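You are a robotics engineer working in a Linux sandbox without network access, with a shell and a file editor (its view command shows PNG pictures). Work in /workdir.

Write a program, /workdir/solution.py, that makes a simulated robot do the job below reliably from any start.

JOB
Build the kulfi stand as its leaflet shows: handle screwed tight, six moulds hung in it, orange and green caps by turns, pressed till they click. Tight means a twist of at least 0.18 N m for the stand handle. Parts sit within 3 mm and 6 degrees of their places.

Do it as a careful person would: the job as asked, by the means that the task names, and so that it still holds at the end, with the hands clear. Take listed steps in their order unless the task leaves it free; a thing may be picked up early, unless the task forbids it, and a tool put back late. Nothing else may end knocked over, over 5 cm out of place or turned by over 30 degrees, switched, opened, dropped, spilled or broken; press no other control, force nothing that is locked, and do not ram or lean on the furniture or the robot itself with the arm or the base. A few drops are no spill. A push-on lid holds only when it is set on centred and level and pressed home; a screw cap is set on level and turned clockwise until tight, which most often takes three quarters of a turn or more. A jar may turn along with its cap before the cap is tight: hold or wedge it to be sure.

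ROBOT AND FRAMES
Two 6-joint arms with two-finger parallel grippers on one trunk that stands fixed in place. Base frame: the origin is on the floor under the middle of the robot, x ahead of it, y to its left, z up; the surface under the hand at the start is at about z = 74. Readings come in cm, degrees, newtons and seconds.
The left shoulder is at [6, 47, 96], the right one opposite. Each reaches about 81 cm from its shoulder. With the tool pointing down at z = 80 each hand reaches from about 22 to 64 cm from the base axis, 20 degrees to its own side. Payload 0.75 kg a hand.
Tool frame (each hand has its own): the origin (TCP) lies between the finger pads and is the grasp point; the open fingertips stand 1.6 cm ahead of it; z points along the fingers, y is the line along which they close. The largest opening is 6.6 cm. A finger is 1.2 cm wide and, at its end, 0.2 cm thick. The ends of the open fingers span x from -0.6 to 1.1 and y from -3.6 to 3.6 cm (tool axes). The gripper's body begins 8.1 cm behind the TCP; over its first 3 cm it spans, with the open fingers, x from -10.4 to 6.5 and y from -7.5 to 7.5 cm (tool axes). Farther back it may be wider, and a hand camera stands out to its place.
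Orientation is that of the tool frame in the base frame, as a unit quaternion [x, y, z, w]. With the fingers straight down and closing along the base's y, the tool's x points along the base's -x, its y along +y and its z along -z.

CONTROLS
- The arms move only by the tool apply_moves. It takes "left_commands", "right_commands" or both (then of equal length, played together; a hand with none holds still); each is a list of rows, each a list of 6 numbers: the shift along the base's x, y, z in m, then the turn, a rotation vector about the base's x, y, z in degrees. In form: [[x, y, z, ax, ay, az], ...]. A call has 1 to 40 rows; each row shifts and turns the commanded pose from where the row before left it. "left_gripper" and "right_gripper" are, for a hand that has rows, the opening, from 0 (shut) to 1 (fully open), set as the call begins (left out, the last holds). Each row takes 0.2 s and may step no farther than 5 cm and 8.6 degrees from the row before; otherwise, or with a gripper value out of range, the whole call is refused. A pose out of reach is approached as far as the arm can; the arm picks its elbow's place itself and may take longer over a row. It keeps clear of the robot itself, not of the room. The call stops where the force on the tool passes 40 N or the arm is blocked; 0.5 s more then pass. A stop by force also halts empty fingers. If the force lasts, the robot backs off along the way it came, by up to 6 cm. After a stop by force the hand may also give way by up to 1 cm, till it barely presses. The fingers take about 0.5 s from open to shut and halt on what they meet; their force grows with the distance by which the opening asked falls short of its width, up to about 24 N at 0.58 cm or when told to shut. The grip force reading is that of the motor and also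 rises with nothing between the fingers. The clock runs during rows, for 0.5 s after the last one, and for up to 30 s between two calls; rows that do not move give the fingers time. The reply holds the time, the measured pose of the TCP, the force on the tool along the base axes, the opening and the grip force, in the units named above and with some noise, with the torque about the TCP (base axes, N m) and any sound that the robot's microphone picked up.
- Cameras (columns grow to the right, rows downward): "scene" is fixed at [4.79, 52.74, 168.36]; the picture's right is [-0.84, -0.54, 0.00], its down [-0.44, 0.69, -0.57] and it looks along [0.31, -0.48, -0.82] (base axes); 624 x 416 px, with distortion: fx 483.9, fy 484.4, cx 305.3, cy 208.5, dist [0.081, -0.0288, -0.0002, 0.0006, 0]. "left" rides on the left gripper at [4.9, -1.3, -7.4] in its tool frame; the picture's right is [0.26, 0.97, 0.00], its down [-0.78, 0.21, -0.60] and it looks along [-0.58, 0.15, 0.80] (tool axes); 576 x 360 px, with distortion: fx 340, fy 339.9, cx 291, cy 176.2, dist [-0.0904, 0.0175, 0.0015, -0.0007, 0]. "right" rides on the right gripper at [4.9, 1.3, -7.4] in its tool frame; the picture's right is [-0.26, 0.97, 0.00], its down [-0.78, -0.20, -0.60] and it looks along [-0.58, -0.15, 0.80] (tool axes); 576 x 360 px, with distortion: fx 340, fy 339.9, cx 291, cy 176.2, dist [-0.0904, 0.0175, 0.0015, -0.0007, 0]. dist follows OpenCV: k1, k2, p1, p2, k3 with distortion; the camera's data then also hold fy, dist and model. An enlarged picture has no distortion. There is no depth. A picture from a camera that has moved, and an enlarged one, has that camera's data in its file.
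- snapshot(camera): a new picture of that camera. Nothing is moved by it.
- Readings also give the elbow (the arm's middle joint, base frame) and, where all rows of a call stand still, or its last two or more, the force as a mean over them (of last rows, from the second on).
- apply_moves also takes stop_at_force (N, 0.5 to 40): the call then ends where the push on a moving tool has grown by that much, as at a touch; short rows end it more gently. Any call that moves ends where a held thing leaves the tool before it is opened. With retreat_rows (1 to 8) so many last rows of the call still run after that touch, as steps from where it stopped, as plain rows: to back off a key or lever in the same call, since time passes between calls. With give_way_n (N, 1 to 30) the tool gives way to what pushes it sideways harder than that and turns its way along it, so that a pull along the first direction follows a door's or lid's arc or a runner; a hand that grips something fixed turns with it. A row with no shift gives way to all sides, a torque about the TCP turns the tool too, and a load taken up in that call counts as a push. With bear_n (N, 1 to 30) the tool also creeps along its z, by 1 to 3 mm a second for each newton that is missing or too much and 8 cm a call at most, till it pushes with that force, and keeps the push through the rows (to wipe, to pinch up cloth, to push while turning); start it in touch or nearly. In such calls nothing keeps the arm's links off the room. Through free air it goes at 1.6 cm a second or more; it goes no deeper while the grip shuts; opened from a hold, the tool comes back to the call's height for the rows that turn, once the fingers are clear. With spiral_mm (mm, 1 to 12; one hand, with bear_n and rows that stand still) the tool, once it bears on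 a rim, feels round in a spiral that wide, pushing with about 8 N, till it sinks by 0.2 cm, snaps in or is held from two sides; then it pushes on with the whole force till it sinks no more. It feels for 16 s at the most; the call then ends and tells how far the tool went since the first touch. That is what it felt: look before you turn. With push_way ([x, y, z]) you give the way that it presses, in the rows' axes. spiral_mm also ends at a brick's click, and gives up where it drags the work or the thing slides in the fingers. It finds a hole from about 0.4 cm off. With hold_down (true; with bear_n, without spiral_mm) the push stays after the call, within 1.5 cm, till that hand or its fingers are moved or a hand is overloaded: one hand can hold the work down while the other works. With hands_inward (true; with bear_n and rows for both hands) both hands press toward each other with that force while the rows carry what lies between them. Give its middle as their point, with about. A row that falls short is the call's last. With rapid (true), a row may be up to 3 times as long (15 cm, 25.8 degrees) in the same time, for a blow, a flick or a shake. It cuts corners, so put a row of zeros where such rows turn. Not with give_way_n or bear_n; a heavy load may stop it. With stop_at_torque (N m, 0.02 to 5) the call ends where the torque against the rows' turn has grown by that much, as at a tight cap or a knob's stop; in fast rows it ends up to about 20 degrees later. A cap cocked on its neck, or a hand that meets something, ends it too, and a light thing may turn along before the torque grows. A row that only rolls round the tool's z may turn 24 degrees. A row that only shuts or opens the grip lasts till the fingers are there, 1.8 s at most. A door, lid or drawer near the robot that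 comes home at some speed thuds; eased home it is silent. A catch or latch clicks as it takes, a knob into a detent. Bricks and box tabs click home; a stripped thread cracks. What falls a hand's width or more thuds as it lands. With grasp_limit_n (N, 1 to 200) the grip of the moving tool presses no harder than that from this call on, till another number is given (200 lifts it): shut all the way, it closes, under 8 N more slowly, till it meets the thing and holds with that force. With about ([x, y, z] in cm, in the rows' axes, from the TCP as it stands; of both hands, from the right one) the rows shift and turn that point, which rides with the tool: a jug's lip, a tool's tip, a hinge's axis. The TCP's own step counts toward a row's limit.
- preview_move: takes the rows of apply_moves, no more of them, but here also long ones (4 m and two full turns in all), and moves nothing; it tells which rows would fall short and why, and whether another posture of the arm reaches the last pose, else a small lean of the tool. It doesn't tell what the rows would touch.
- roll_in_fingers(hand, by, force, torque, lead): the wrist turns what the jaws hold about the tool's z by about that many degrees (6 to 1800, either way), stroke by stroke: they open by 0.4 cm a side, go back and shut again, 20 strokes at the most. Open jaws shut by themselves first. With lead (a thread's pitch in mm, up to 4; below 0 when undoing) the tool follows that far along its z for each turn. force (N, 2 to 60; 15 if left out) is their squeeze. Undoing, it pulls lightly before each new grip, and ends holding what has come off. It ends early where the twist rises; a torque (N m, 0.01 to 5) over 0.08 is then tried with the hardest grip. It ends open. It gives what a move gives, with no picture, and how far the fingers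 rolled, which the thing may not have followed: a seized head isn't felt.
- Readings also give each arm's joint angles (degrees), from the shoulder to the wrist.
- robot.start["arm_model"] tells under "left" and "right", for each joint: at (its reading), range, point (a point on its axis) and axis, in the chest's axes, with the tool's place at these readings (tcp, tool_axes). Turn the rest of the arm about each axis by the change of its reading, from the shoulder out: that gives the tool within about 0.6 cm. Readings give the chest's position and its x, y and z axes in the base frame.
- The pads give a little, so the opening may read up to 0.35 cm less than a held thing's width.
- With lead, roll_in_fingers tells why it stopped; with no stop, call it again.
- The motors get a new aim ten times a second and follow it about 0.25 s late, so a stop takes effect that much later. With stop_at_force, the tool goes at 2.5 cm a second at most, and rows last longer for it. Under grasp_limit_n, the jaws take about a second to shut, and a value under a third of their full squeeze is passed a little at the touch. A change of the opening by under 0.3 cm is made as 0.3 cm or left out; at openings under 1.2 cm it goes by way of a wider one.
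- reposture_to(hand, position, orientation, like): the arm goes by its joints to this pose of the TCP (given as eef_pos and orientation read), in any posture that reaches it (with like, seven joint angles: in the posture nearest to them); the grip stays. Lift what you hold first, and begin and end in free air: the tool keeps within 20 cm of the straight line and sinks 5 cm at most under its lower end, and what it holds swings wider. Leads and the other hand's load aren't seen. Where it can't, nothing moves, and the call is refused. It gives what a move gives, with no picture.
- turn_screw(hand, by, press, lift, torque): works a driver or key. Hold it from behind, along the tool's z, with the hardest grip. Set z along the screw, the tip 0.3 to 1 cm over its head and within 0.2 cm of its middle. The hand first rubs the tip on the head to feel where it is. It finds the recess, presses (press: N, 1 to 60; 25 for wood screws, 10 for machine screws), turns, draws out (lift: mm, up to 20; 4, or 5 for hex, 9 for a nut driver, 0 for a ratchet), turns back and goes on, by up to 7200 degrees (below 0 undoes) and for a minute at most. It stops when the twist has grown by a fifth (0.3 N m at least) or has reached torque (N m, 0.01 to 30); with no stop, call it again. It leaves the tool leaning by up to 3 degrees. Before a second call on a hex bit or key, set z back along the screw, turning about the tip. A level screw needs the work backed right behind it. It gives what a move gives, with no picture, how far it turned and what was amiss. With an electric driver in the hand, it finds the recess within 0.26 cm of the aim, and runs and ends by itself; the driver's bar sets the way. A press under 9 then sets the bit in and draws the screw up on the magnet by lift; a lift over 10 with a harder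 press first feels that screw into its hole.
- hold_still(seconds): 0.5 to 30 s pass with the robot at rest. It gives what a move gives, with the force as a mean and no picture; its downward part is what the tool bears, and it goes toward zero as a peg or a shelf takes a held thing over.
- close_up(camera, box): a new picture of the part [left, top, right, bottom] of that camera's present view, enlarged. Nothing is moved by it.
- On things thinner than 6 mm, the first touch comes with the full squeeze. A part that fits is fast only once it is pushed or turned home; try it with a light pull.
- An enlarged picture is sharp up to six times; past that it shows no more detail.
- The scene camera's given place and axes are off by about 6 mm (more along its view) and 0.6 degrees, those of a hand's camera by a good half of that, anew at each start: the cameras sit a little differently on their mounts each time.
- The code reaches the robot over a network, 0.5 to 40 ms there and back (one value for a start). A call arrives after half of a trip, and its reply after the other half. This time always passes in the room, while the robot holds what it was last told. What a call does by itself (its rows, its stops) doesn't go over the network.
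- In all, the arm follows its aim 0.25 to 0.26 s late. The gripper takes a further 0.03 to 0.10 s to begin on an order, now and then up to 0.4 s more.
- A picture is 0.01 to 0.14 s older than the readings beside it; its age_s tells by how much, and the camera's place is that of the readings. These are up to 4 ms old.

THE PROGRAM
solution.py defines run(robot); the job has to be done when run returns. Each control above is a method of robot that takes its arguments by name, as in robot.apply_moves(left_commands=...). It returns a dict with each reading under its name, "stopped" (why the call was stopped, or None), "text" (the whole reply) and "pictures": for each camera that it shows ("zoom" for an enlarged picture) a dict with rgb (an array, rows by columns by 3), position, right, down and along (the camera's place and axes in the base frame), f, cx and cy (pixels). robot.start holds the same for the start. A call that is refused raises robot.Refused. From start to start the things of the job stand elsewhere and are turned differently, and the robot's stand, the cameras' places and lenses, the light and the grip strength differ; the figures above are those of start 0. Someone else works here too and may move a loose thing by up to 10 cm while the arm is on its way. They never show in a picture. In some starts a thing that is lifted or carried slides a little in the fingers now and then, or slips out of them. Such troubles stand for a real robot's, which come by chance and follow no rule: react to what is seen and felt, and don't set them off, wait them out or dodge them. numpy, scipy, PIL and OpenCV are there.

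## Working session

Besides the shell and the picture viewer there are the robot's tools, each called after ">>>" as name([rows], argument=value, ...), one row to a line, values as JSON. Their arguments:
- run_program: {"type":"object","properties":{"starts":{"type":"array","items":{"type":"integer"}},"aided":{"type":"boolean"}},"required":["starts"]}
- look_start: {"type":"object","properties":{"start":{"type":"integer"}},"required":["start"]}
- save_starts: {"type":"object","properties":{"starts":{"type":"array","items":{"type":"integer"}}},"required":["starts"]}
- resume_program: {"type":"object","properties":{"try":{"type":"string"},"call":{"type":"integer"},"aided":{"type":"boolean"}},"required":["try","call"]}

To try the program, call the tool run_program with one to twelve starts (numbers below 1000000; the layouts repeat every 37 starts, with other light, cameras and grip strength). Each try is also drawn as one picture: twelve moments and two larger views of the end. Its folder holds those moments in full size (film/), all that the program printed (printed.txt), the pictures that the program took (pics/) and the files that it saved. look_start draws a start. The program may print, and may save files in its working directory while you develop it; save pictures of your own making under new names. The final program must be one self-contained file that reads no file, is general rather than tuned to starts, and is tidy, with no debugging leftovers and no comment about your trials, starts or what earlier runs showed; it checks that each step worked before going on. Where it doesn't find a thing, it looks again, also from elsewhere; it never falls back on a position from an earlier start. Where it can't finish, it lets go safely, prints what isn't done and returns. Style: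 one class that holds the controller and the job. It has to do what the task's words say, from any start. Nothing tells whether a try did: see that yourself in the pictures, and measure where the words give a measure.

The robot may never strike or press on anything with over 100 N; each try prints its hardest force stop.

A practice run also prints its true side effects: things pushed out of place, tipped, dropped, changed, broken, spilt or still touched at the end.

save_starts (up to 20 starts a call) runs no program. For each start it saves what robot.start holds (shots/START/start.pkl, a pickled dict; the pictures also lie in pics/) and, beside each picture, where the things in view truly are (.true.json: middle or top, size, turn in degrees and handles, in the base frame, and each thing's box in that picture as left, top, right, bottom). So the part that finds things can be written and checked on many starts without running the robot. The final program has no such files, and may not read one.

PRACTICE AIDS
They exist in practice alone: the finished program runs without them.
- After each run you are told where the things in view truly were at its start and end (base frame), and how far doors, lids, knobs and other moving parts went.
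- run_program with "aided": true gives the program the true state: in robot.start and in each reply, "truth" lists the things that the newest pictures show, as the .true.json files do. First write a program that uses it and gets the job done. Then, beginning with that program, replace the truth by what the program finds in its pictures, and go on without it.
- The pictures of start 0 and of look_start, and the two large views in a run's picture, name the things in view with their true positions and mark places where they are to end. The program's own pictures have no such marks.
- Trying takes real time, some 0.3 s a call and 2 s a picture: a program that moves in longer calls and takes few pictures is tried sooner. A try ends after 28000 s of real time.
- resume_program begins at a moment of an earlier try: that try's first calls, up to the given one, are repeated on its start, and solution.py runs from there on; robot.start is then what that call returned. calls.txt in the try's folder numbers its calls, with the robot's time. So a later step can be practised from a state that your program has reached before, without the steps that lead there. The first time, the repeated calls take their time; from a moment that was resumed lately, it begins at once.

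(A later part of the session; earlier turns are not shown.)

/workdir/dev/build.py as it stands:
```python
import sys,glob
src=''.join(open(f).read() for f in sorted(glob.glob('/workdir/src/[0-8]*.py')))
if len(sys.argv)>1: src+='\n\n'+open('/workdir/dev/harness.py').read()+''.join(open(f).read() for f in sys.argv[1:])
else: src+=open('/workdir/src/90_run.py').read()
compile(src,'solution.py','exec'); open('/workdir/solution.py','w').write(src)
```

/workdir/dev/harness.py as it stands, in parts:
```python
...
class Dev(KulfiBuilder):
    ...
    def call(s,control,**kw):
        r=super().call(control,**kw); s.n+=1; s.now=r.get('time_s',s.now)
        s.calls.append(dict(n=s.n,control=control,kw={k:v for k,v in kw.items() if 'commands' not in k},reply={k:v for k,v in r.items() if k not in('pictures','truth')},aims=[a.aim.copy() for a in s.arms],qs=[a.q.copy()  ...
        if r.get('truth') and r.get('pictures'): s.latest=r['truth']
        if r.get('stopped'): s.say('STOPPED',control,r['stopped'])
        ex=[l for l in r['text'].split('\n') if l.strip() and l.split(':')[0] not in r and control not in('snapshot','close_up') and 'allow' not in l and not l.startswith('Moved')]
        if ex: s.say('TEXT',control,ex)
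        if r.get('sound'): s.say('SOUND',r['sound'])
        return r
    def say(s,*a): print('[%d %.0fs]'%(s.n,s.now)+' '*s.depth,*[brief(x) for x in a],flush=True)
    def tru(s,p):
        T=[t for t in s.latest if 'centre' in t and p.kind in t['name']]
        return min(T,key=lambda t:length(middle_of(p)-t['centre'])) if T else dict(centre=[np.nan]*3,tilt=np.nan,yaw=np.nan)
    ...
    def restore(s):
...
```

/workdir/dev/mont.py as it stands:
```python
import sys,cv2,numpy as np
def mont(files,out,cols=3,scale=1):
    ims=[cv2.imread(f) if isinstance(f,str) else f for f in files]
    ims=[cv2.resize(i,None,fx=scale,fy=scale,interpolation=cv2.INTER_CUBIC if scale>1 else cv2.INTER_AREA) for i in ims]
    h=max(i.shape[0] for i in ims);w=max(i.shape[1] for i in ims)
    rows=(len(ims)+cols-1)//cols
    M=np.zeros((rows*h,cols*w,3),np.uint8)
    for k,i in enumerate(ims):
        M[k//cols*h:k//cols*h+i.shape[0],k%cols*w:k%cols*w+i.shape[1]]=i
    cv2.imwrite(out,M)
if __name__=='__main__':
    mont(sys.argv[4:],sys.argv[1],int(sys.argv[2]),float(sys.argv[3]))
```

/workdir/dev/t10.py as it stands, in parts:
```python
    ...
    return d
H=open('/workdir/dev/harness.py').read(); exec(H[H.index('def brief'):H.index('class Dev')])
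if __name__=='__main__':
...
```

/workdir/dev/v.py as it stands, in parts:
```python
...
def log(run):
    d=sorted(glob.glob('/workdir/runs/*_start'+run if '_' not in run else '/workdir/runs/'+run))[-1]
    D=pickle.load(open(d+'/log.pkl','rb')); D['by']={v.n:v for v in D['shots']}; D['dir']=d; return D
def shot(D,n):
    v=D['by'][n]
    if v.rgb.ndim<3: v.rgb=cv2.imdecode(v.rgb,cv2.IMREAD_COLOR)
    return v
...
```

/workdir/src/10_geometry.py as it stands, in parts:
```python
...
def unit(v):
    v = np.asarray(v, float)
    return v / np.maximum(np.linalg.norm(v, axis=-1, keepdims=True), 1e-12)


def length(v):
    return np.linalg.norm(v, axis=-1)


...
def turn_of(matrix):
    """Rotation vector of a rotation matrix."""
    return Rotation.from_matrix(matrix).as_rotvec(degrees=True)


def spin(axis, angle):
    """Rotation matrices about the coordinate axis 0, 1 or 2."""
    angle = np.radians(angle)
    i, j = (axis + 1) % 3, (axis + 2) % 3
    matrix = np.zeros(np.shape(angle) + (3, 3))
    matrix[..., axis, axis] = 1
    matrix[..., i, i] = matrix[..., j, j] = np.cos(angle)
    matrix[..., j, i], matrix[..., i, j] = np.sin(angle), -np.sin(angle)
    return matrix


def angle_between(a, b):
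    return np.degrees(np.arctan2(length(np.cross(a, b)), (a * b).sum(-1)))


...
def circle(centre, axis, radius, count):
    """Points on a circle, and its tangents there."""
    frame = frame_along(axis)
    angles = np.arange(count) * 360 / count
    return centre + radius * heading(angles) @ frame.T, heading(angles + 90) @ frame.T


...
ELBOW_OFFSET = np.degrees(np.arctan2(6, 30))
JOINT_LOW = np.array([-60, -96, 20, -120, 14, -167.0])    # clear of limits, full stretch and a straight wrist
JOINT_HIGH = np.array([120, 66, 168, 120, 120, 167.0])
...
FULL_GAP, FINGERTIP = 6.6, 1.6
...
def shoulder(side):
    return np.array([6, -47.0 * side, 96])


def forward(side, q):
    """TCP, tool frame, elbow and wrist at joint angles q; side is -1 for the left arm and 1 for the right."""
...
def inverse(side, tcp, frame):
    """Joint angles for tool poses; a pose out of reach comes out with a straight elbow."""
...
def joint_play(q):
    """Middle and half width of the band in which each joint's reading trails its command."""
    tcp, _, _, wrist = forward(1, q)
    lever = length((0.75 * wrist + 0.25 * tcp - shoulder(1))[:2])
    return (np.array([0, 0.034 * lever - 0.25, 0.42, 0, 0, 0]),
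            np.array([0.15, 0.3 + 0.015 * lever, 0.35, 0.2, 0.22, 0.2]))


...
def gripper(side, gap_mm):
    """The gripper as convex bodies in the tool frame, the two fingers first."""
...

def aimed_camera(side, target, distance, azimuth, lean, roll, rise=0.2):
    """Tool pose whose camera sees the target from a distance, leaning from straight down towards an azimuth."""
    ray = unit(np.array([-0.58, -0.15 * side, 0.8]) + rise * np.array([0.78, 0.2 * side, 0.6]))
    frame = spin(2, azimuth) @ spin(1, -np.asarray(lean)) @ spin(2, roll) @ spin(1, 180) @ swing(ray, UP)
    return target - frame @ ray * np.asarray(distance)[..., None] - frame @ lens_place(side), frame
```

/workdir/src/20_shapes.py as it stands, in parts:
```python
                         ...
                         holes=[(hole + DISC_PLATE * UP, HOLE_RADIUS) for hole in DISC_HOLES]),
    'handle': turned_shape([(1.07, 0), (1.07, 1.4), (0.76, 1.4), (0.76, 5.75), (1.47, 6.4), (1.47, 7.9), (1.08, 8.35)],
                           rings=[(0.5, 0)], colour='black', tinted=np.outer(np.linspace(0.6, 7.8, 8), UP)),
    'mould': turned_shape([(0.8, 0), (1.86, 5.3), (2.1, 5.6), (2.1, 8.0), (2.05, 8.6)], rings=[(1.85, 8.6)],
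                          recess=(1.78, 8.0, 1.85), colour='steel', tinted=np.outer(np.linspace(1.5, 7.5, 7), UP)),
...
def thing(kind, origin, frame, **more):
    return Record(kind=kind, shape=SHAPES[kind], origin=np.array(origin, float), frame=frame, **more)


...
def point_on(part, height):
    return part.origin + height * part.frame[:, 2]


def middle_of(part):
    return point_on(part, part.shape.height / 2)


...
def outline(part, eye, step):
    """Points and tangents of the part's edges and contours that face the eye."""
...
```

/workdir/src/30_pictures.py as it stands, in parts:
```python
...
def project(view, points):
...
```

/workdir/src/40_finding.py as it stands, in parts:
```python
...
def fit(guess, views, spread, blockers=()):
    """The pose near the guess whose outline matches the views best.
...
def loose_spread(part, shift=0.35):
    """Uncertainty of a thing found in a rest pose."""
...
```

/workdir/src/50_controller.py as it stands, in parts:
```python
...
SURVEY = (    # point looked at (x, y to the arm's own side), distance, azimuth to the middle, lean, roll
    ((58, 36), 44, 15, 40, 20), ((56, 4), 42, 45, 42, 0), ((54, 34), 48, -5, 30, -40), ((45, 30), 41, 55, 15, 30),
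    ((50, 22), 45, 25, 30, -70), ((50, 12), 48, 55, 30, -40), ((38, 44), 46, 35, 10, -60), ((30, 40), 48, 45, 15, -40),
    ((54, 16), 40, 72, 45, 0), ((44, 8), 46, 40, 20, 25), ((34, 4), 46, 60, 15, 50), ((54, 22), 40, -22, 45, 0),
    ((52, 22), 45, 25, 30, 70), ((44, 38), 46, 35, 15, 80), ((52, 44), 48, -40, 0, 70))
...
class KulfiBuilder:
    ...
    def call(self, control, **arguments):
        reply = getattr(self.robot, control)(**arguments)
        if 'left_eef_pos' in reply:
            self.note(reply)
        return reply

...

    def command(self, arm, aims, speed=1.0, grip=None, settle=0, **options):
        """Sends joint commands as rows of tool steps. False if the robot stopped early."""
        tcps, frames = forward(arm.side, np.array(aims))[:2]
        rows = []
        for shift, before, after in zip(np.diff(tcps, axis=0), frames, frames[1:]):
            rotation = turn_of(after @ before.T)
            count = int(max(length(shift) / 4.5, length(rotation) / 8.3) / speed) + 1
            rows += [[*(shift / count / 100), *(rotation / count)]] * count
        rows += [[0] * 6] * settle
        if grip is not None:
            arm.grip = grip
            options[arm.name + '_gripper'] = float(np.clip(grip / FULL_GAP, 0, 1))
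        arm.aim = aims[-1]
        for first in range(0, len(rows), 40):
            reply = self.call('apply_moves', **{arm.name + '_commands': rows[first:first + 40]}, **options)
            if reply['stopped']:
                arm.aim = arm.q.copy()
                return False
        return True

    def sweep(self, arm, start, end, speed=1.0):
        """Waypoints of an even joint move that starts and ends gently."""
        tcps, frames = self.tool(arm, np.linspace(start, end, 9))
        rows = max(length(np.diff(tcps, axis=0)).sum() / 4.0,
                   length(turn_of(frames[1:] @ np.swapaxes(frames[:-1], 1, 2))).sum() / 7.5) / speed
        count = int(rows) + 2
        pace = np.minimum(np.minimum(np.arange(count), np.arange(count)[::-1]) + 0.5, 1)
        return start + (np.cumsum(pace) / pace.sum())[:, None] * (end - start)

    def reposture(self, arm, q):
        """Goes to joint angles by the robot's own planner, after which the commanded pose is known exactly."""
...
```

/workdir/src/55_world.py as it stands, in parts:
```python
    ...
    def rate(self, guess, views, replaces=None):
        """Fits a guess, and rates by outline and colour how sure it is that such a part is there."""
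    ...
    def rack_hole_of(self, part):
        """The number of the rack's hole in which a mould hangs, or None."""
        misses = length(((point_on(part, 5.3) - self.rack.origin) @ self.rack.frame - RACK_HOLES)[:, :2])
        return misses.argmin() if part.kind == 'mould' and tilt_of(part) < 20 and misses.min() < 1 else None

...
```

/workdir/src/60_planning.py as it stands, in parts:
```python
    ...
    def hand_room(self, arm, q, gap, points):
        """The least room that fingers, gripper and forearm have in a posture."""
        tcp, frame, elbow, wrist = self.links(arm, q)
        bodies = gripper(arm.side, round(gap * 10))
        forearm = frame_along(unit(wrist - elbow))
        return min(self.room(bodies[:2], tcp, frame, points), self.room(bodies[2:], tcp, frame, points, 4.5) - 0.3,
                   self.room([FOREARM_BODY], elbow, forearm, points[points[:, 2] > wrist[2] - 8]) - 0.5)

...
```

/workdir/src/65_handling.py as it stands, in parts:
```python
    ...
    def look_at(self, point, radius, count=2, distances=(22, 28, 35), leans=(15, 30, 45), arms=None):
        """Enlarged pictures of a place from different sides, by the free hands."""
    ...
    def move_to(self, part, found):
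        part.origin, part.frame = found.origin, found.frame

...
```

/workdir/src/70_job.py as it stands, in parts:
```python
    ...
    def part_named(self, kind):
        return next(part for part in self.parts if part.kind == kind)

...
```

View /workdir/tmp/a.png

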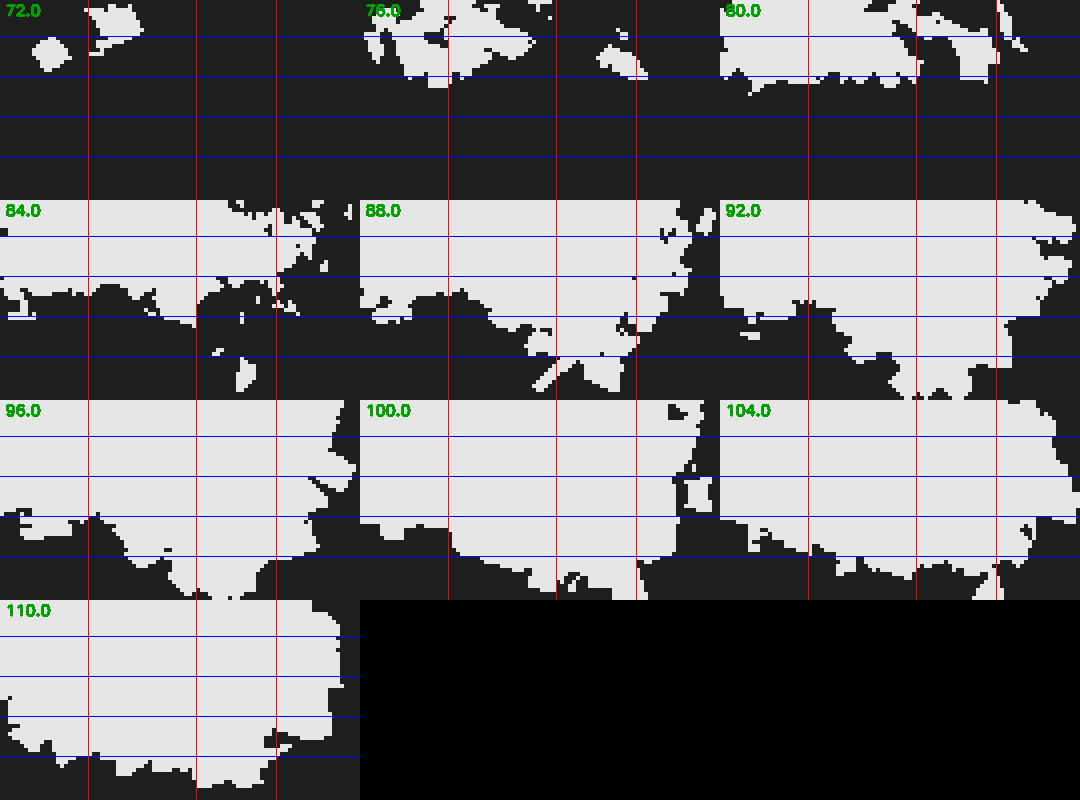

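```bash
cd /workdir; python3 - <<'E'
p='src/50_controller.py'; s=open(p).read()
a=s.index("    def command(self"); b=s.index("    def sweep(self")
s=s[:a]+'''    def command(self, arm, aims, speed=1.0, grip=None, settle=0, **options):
        """Sends joint commands as rows of tool steps. False if the robot stopped early or can't follow them."""
        tcps, frames = forward(arm.side, np.array(aims))[:2]
        counts = np.maximum(length(np.diff(tcps, axis=0)) / 4.3, length(turns_between(frames)) / 8.0) / speed
        aims = np.concatenate([aims[:1], *(np.linspace(a, b, int(count) + 2)[1:]
                                           for a, b, count in zip(aims, aims[1:], counts)), *[aims[-1:]] * settle])
        tcps, frames = forward(arm.side, aims)[:2]
        rows = np.c_[np.diff(tcps, axis=0) / 100, turns_between(frames)]
        if grip is not None:
            arm.grip = grip
            options[arm.name + '_gripper'] = float(np.clip(grip / FULL_GAP, 0, 1))
        for first in range(0, len(rows), 40):
            batch = {arm.name + '_commands': rows[first:first + 40].tolist()}
            if rows.any() and 'fall short' in self.call('preview_move', **batch)['text']:
                return False
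            reply = self.call('apply_moves', **batch, **options)
            arm.aim = arm.q.copy() if reply['stopped'] else aims[min(first + 40, len(rows))]
            if not reply['stopped'] and ('out of reach' in reply['text'] or abs(arm.q - arm.aim).max() > 15):
                arm.aim = arm.q - joint_play(arm.q)[0]
                self.reposture(arm, arm.aim)
                return False
            if reply['stopped']:
                return False
        return True

'''+s[b:]
s=s.replace("""        rows = max(length(np.diff(tcps, axis=0)).sum() / 4.0,
                   length(turn_of(frames[1:] @ np.swapaxes(frames[:-1], 1, 2))).sum() / 7.5) / speed
""","""        rows = max(length(np.diff(tcps, axis=0)).sum() / 4.0, length(turns_between(frames)).sum() / 7.5) / speed
""")
open(p,'w').write(s)
p='src/10_geometry.py'; s=open(p).read()
s=s.replace('''def spin(axis''','''def turns_between(frames):
    """Rotation vectors that lead from each frame to the next."""
    return turn_of(frames[1:] @ np.swapaxes(frames[:-1], 1, 2))


def spin(axis''')
s=s.replace('''def aimed_camera''','''def base_room(side, q):
    """How far the hand stays from the robot's platform and from the arm's own column."""
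    tcp, frame = forward(side, q)[:2]
    points = np.concatenate([body.corners for body in gripper(side, 50)]) @ frame.T + tcp
    platform = np.maximum(points[:, 0] - 18.5, points[:, 2] - 83)
    column = np.maximum(length((points - shoulder(side))[:, :2]) - 12, points[:, 2] - 102)
    return min(platform.min(), column.min())


def aimed_camera''')
open(p,'w').write(s)
p='src/60_planning.py'; s=open(p).read()
s=s.replace("> wrist[2] - 8]) - 0.5)","> wrist[2] - 8]) - 0.5,\n                   base_room(arm.side, q))")
open(p,'w').write(s)
p='dev/harness.py'; s=open(p).read()
s=s.replace("        if r.get('stopped')","        if control=='preview_move':\n            if 'fall short' in r['text']: s.say('PREVIEW',r['text'][:200])\n            return r\n        if 'out of reach' in r['text']: s.say('SHORT',[l for l in r['text'].split('\\n') if 'out of reach' in l][0])\n        if r.get('stopped')")
open(p,'w').write(s)
E
cat > dev/t12.py <<'E'
exec(open('/workdir/dev/t11.py').read().split("def feat")[0])
b=np.array([base_room(-1,q) for w,q in bad if 'body' in w]); g=np.array([base_room(-1,q) for q in good])
print(np.sort(b)[-12:],[(g<m).sum() for m in(-2,0,1,2.2)],len(g))
for w,q in bad:
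    if 'body' in w and base_room(-1,q)>0.1: print(q.round(),base_room(-1,q).round(1),forward(-1,q)[0],forward(-1,q)[3])
E
python3 dev/t12.py; python3 dev/v.py 012_start1 88 90 92 100 103 112 115 136 138
```

```text
Counter({'every row is in reach': 514, "the arm would meet the robot's body": 184, "the arm can't take that pose from this posture": 2})
[ 2.45  3.3   3.39  3.86  3.98  4.11  4.31  4.63  4.78  5.5   8.19 11.21] [np.int64(144), np.int64(349), np.int64(497), np.int64(690)] 6574
[-42. -78. 143.  28.  70. -99.] 3.3 [ 21.09  48.48 108.54] [  5.41  46.47 120.8 ]
[  3. -87. 152. -56.  48. -37.] 5.5 [ 19.6   58.79 114.46] [  3.46  47.12 116.3 ]
[-46. -79. 147. -34.  74.   1.] 2.5 [  5.59  62.13 106.4 ] [  5.65  46.64 119.05]
[ 21.  30. 155.  94.  99. -57.] 0.2 [17.11 21.75 92.07] [22.53 40.75 88.97]
[ 42.  28. 145.  84.  95. -49.] 0.1 [ 8.44 18.3  91.41] [23.32 31.59 90.04]
[ 95. -89. 160. -78.  43.  71.] 4.6 [ 18.24  32.77 114.21] [  6.13  48.56 112.25]
[ 96. -87. 158. -85.  63.  59.] 4.8 [ 22.83  37.21 114.55] [  6.12  48.12 113.22]
[101. -87. 129. -14.  88. -83.] 8.2 [  9.72  40.75 113.34] [  7.86  56.17 125.94]
[ 26.  29. 130.  58.  86. 114.] 0.2 [17.4  22.58 86.36] [33.27 33.74 91.22]
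[ 54. -85. 160. -36.  34. -37.] 0.1 [ 21.85  36.17 108.12] [  5.8   47.28 112.48]
[-34. -81. 151.  17.  66. -35.] 0.8 [ 19.91  49.96 103.16] [  5.67  46.78 116.84]
[ 89.  12. 130. -43.  70.  17.] 0.9 [18.96 22.95 86.68] [  6.35  16.37 100.74]
[ 93.  22. 124. -69.  65. 101.] 0.3 [20.91 13.24 85.8 ] [ 3.99 13.44 96.45]
[ 12. -91. 145.  -3.  81.   4.] 1.2 [ 14.35  46.24 104.97] [  0.41  48.22 119.18]
[ 14. -86. 161. -44.  26.  89.] 1.9 [ 25.49  48.47 110.24] [  5.6   47.1  111.91]
[  60.  -83.  150.   -4.   48. -110.] 3.4 [ 15.17  33.08 109.17] [  5.25  48.29 117.54]
[-24. -83. 142.  51. 104. -70.] 4.1 [ 11.06  32.83 108.01] [  2.95  45.64 121.06]
[-32. -81. 129.   4. 104. -78.] 4.3 [  9.34  47.58 109.08] [  0.76  43.76 126.73]
[-28. -82. 129.  34.  86. -15.] 11.2 [ 15.91  39.81 115.37] [ -0.16  43.67 126.62]
[-20. -82. 144.  28.  73. -45.] 3.9 [ 19.09  42.11 107.98] [  3.72  46.17 120.12]
[115.  33. 110. -74.  83.  45.] 0.4 [ 8.1   5.92 88.88] [-10.44  11.26  94.16]
[-41. -79. 154. -41.  36.  86.] 4.0 [ 15.06  64.96 111.12] [  6.47  47.41 115.38]
[ 89.  19. 113. -13.  80. 118.] 0.2 [11.02 19.64 85.92] [  6.83   9.35 102.55]
[ 83.  48.  64.  -8. 115.  81.] 0.6 [13.06  8.11 86.77] [ 12.25  -6.79 100.09]
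```

View /workdir/tmp/a.png

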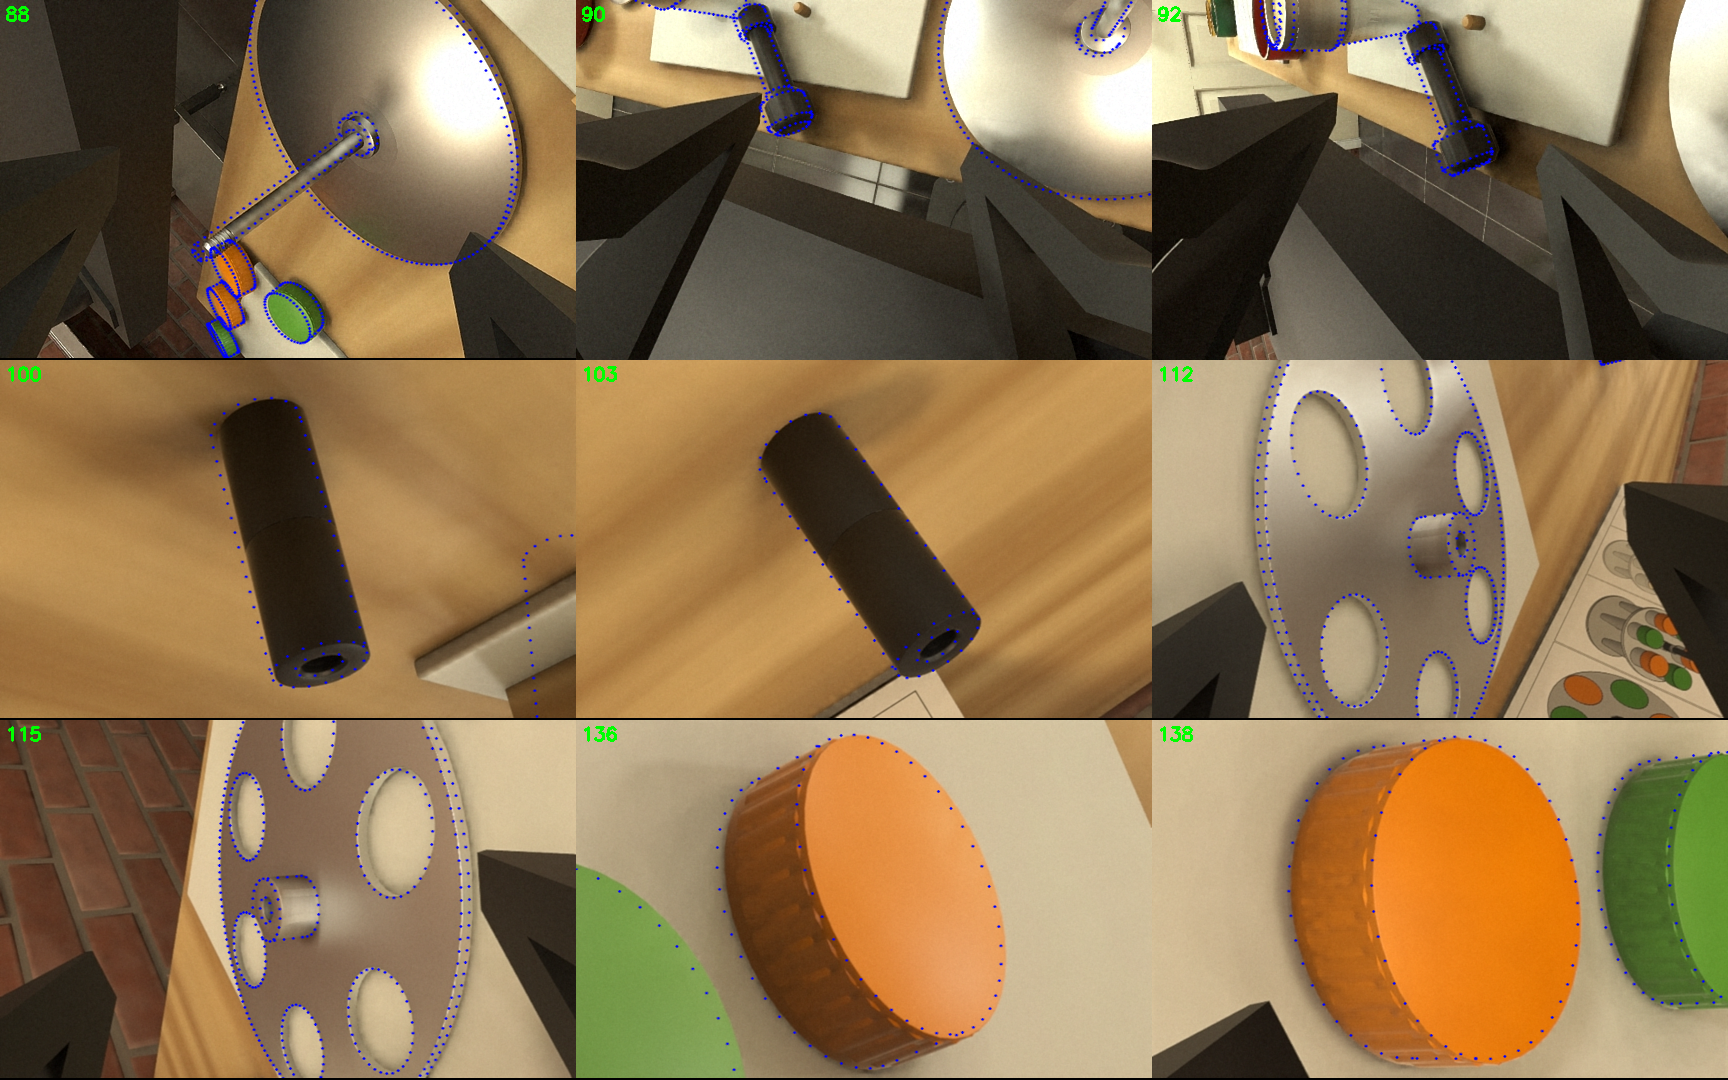

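```bash
cd /workdir; sed -i 's/JOINT_LOW = np.array(\[-60, -96,/JOINT_LOW = np.array([-60, -66,/; s/points\[:, 0\] - 18.5, points\[:, 2\] - 83)/points[:, 0] - 19, points[:, 2] - 83.7)/' src/10_geometry.py
cat > dev/x4.py <<'E'
def experiment(d):
    at=d.restore()
    for p in [d.part_named(k) for k in('foot','disc','handle','orange cap')]+[p for p in d.parts if p.kind=='mould' and d.rack_hole_of(p) is None]:
        r={'foot':7.5,'disc':7,'orange cap':2.8,'green cap':2.8,'sleeve':3.8}.get(p.kind,5)
        V=d.look_at(middle_of(p),r,3,(24,32,40),(62,72))+d.look_at(middle_of(p),r,2,(24,32),(20,40))
        if p.kind=='foot': V+=d.look_at(point_on(p,1),2.5,3,(24,32,40),(62,72))+d.look_at(point_on(p,9),2.5,3,(24,32,40),(62,72))
        d.say(p.kind,d.tru(p).get('size'),[v.n for v in V].__repr__()); d.move_to(p,d.rate(p,V,p))
E
python3 dev/build.py dev/x4.py; python3 - <<'E'
import sys; sys.path.insert(0,'/workdir/dev')
from off import *
print([ (inverse(1,*aimed_camera(1,np.array([x,-y,76.]),d,a,l,-r))[1]).round() for (x,y),d,a,l,r in SURVEY])
E
```

```text
[np.float64(-17.0), np.float64(7.0), np.float64(-4.0), np.float64(12.0), np.float64(-10.0), np.float64(-1.0), np.float64(-17.0), np.float64(-32.0), np.float64(13.0), np.float64(15.0), np.float64(15.0), np.float64(8.0), np.float64(-17.0), np.float64(-7.0), np.float64(12.0)]
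```

>>> resume_program(try="011_start1", call=85, aided=true)

```text
start 1: the program ran to its end; ended at 277 s after 95 calls; force stops 0; side effects: none; picture: runs/015_start1/film.png
truly, at the start (base frame, cm): kulfi stand foot middle [34.2, -8.6, 79.1], turned 2.0 degrees; black sleeve middle [55.6, 7.4, 76.9], turned -61.0 degrees; holed disc middle [50.5, -35.1, 75.8], turned -88.0 degrees; kulfi mould middle [41.4, 32.8, 79.1], turned 159.0 degrees; kulfi mould middle [45.0, 25.0, 79.5], turned 90.0 degrees; kulfi mould middle [53.0, 25.0, 79.5], turned 90.0 degrees; kulfi mould middle [28.3, 22.6, 79.1], turned 53.0 degrees; kulfi mould middle [45.0, 17.0, 79.5], turned 90.0 degrees; kulfi mould middle [53.0, 17.0, 79.5], turned 90.0 degrees; stand handle middle [24.0, 17.6, 75.7], turned 129.0 degrees; orange cap middle [24.5, -25.7, 75.3], turned -92.0 degrees; green cap middle [26.6, -46.3, 75.5], turned 120.0 degrees; orange cap middle [25.3, -35.6, 75.4], turned 98.0 degrees; green cap middle [31.2, -21.7, 75.3], turned 5.0 degrees; orange cap middle [37.0, -35.4, 75.6], turned 92.0 degrees; green cap middle [37.2, -43.2, 75.6], turned 92.0 degrees
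truly, at the end (base frame, cm): kulfi stand foot middle [28.1, -0.3, 79.1], turned 19.0 degrees; black sleeve middle [55.6, 7.4, 76.9], turned -61.0 degrees; holed disc middle [50.5, -35.1, 75.8], turned -88.0 degrees; kulfi mould middle [41.4, 32.8, 79.1], turned 159.0 degrees; kulfi mould middle [45.0, 25.0, 79.5], turned 90.0 degrees; kulfi mould middle [53.0, 25.0, 79.5], turned 90.0 degrees; kulfi mould middle [28.3, 22.6, 79.1], turned 53.0 degrees; kulfi mould middle [45.0, 17.0, 79.5], turned 90.0 degrees; kulfi mould middle [53.0, 17.0, 79.5], turned 90.0 degrees; stand handle middle [24.0, 17.6, 75.7], turned 129.0 degrees; orange cap middle [24.5, -25.7, 75.3], turned -92.0 degrees; green cap middle [26.6, -46.3, 75.5], turned 120.0 degrees; orange cap middle [25.3, -35.6, 75.4], turned 98.0 degrees; green cap middle [31.2, -21.7, 75.3], turned 5.0 degrees; orange cap middle [37.0, -35.4, 75.6], turned 92.0 degrees; green cap middle [37.2, -43.2, 75.6], turned 92.0 degrees
```

```bash
cd /workdir; ./p 1 | grep -v look_at
```

```text
/workdir/runs/015_start1
[85 138s] RESTORED /workdir/runs/011_start1/ck_85_foot.pkl
[102 167s] foot [15.20, 15.20, 10.20] [90, 93, 96, 99, 102]
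[102 167s] rate = foot[28.28 -0.12 79.28] t0.1 s0.67 r1.59 d0.01 off[0.18 0.18 0.18] tilt0
[118 193s] disc [17.60, 17.60, 2.00] [106, 109, 112, 115, 118]
[118 193s] rate = disc[ 50.79 -34.68  76.07] t0.5 s0.78 r1.86 d0.01 off[0.29 0.42 0.27] tilt0
[133 217s] handle [2.90, 2.90, 8.40] [121, 124, 127, 130, 133]
[133 217s] rate = handle[24.09 17.79 75.8 ] t93.2 s0.55 r1.21 d0.02 off[0.09 0.19 0.1 ] tilt94
[148 233s] orange cap [4.80, 4.80, 1.60] [136, 139, 142, 145, 148]
[148 233s] rate = orange cap[ 37.33 -35.08  75.96] t0.4 s0.89 r1.60 d0.01 off[0.33 0.32 0.36] tilt0
[163 254s] mould [4.20, 4.20, 8.60] [151, 154, 157, 160, 163]
[163 254s] rate = mould[41.44 33.12 79.1 ] t0.1 s0.70 r1.54 d0.01 off[0.04 0.32 0.  ] tilt0
[180 277s] mould [4.20, 4.20, 8.60] [166, 169, 174, 177, 180]
[180 277s] rate = mould[28.41 22.8  79.13] t0.2 s0.73 r1.61 d0.01 off[0.11 0.2  0.03] tilt0
[180 277s] real 103 s, cpu 9 s
```

```bash
cd /workdir; cat > dev/t13.py <<'E'
from v import *
D=log('015_start1')
SETS={'foot':[90,93,96,99,102],'disc':[106,109,112,115,118],'handle':[121,124,127,130,133],'orange cap':[136,139,142,145,148],'mould':[151,154,157,160,163],'mould2':[166,169,174,177,180]}
def found(name):
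    V=[shot(D,n) for n in SETS[name]]; kind=name.rstrip('2')
    M=[thing(k,o,f) for k,o,f,p in V[0].model if k==kind]
    g=min(M,key=lambda p:sum(length(project(v,middle_of(p))-[288,150]) for v in V))
    for _ in range(2): g=fit(g,V,loose_spread(g))
    return g,V
def strip(g,v,r0,r1,z0,z1,s):
    "picture resampled in the plane through the axis that faces the camera"
    side=unit(np.cross(g.frame[:,2],v.eye-middle_of(g))); us=np.arange(r0,r1,1/s); zs=np.arange(z1,z0,-1/s)
    P=g.origin+us[None,:,None]*side+zs[:,None,None]*g.frame[:,2]
    im=cv2.remap(v.rgb[...,::-1],*np.float32(project(v,P)).transpose(2,0,1),cv2.INTER_CUBIC)
    O=outline(g,v.eye,.2)[0]; n=np.cross(side,g.frame[:,2]); O=v.eye+(O-v.eye)*(((g.origin-v.eye)@n)/((O-v.eye)@n))[:,None]-g.origin
    if name=='handle': im=np.uint8(255*(im/255)**.55)
    for u,z in zip(O@side,O@g.frame[:,2]): cv2.circle(im,(int((u-r0)*s*16),int((z1-z)*s*16)),14,(255,0,0),-1,cv2.LINE_AA,4)
    return im
if __name__=='__main__':
    ims=[]
    for name,box_ in eval(sys.argv[1]):
        g,V=found(name); print(name,g.support,g.supports,[angle_between(v.eye-middle_of(g),g.frame[:,2]).round() for v in V])
        ims+=[strip(g,v,*box_) for v in V[:int(sys.argv[2])]]
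    mont(ims,'/workdir/tmp/a.png',int(sys.argv[2]))
E
rm -f tmp/a.png; python3 dev/t13.py "[('foot',(-2.5,2.5,-1,3,110)),('foot',(-2.5,2.5,7,11,110)),('foot',(4,9,-2.5,1.5,110))]" 3
```

```text
foot 0.6706877352370997 [0.79 0.31 0.78 0.8  0.77] [np.float64(62.0), np.float64(62.0), np.float64(62.0), np.float64(40.0), np.float64(40.0)]
foot 0.6706877352370997 [0.79 0.31 0.78 0.8  0.77] [np.float64(62.0), np.float64(62.0), np.float64(62.0), np.float64(40.0), np.float64(40.0)]
foot 0.6706877352370997 [0.79 0.31 0.78 0.8  0.77] [np.float64(62.0), np.float64(62.0), np.float64(62.0), np.float64(40.0), np.float64(40.0)]
```

View /workdir/tmp/a.png

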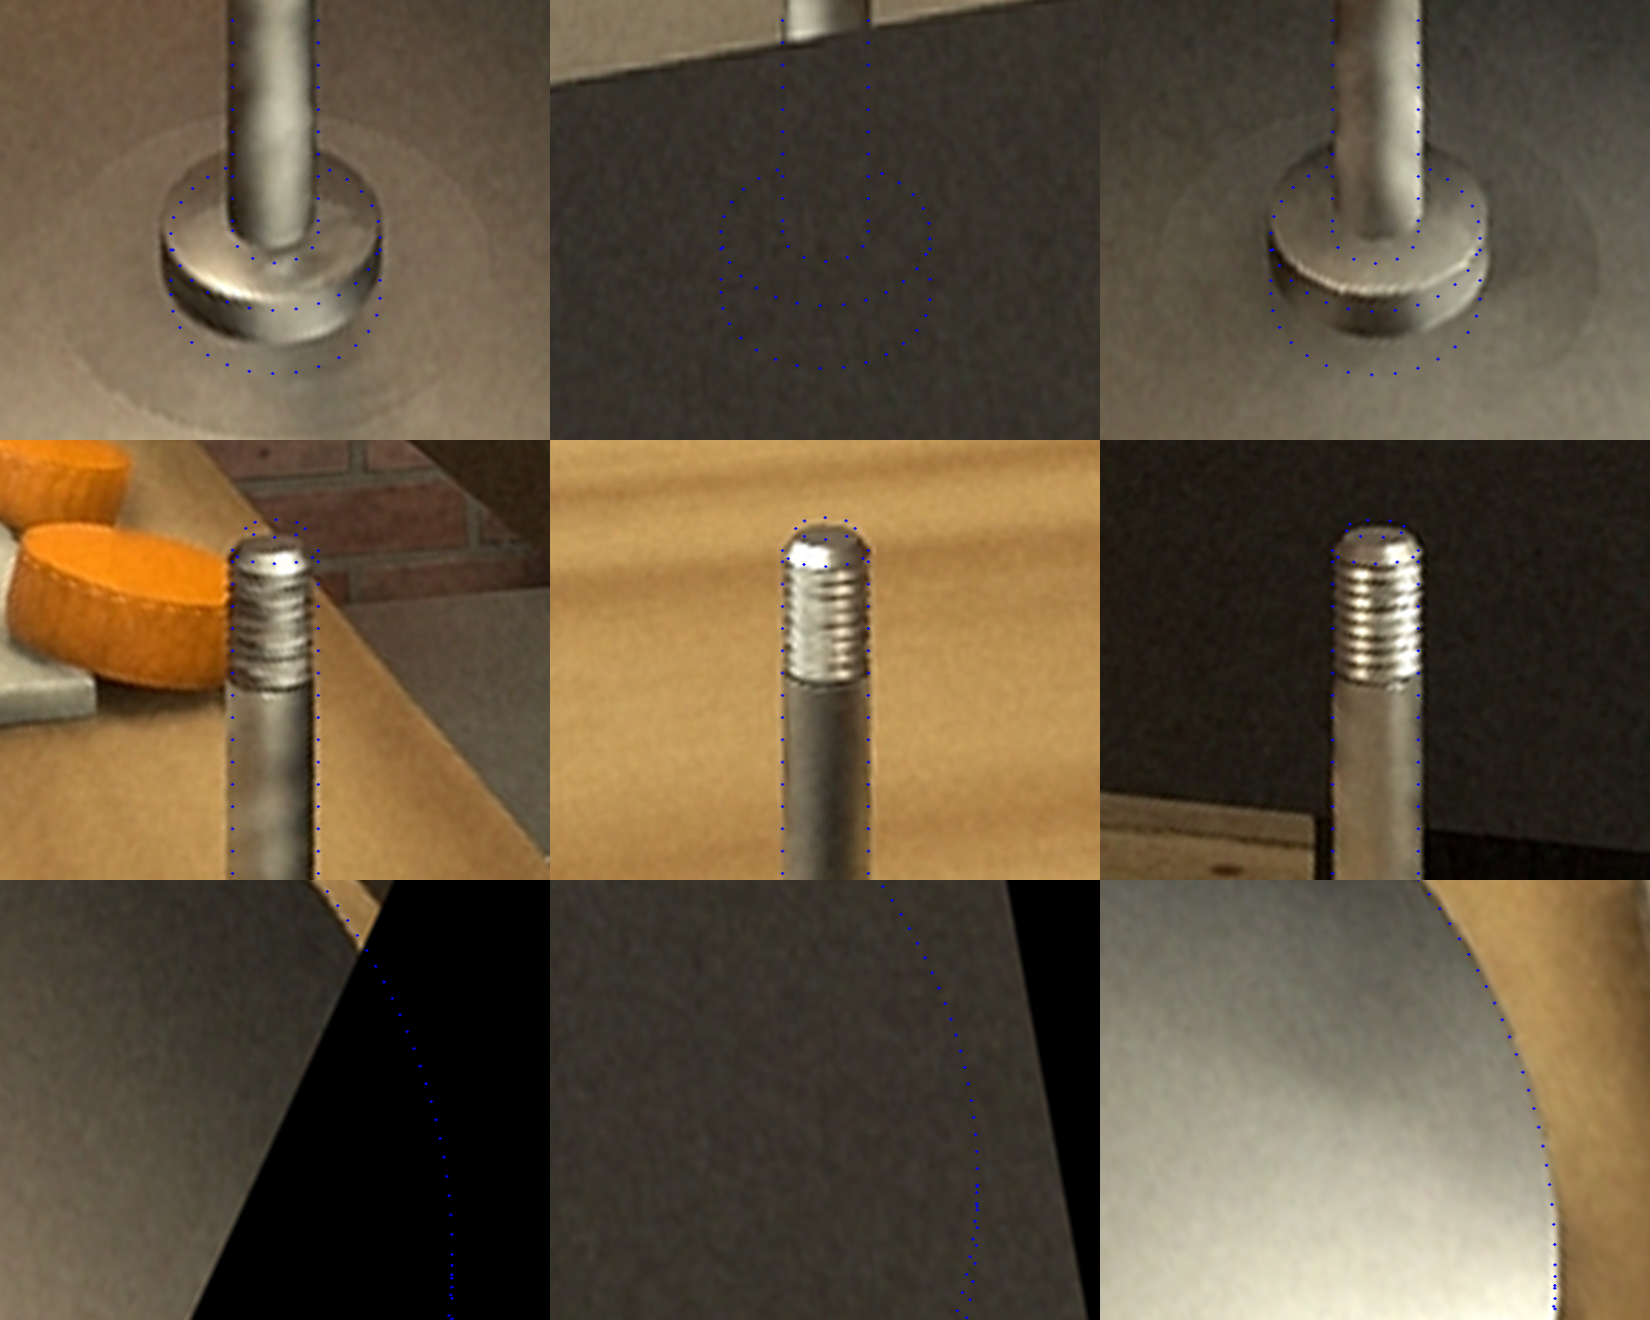

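```bash
cd /workdir; sed -i "s/'foot': turned_shape(.*/'foot': turned_shape([(7.6, 0), (7.6, 0.45), (1, 0.8), (1, 1.2), (0.4, 1.2), (0.4, 10), (0.25, 10.2)]),/" src/20_shapes.py; rm -f tmp/a.png; python3 dev/t13.py "[('handle',(-2.8,2.8,-.7,9.1,62)),('mould2',(-2.8,2.8,-.4,9.8,62))]" 5
```

```text
handle 0.45704059907152056 [0.23 0.35 0.6  0.48 0.61] [np.float64(39.0), np.float64(154.0), np.float64(122.0), np.float64(123.0), np.float64(82.0)]
mould2 0.7065060205783247 [0.63 0.72 0.7  0.74 0.75] [np.float64(62.0), np.float64(72.0), np.float64(62.0), np.float64(40.0), np.float64(40.0)]
```

View /workdir/tmp/a.png

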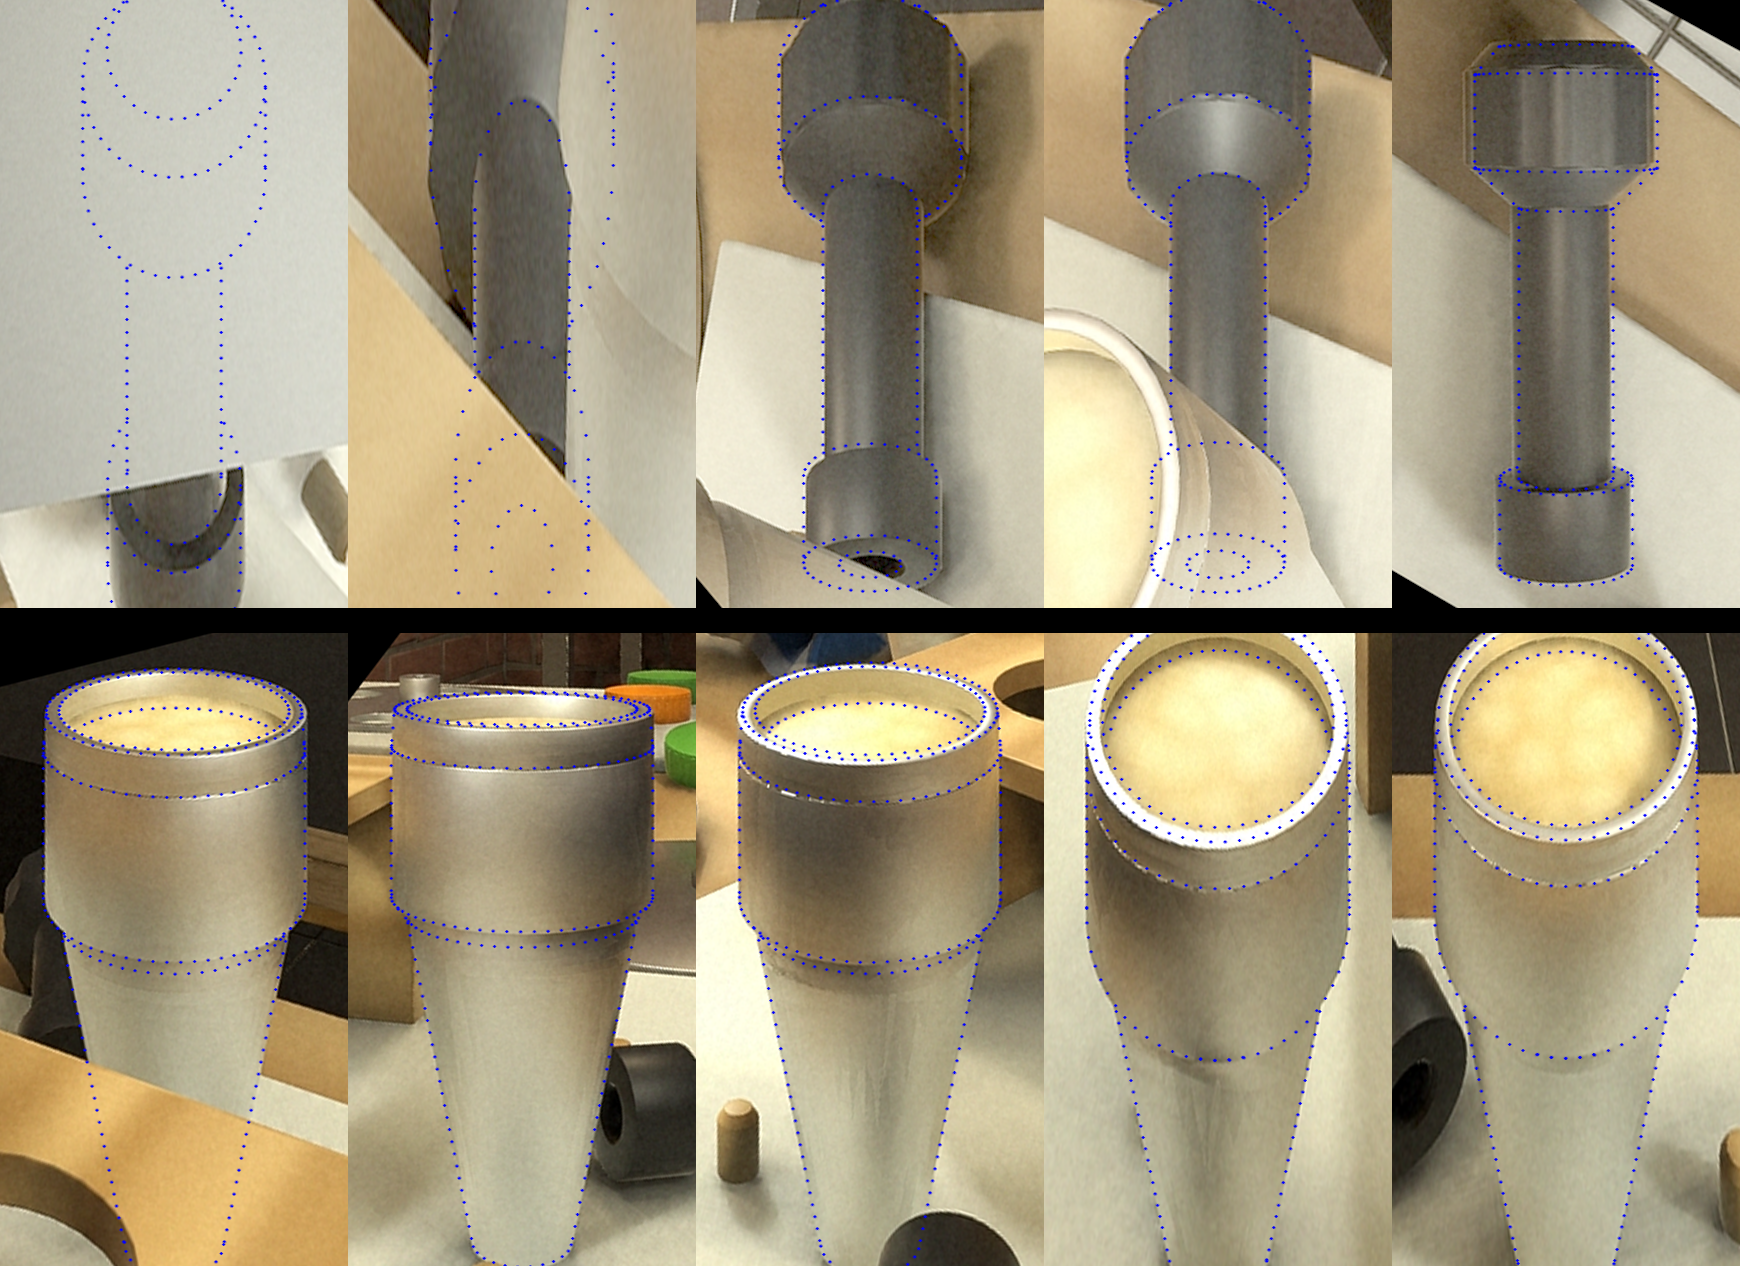

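```bash
cd /workdir; python3 - <<'E'
p='src/20_shapes.py'; s=open(p).read()
s=s.replace("[(1.07, 0), (1.07, 1.4), (0.76, 1.4), (0.76, 5.75), (1.47, 6.4), (1.47, 7.9), (1.08, 8.35)]","[(1.08, 0), (1.08, 1.4), (0.78, 1.4), (0.78, 5.8), (1.46, 6.45), (1.46, 8), (1.08, 8.4)]")
s=s.replace("(2.05, 8.6)]","(2.03, 8.6)]")
open(p,'w').write(s)
E
rm -f tmp/a.png; python3 dev/t13.py "[('orange cap',(-2.7,2.7,-1.8,3.4,80)),('disc',(-2.7,2.7,-1.8,3.4,80)),('disc',(3.8,9.2,-2.6,2.6,80))]" 4
```

```text
orange cap 0.8686952500940655 [0.9  0.92 0.76 0.89 0.87] [np.float64(61.0), np.float64(61.0), np.float64(72.0), np.float64(39.0), np.float64(20.0)]
disc 0.783789119431732 [0.68 0.73 0.83 0.9  0.77] [np.float64(62.0), np.float64(62.0), np.float64(62.0), np.float64(40.0), np.float64(40.0)]
disc 0.783789119431732 [0.68 0.73 0.83 0.9  0.77] [np.float64(62.0), np.float64(62.0), np.float64(62.0), np.float64(40.0), np.float64(40.0)]
```

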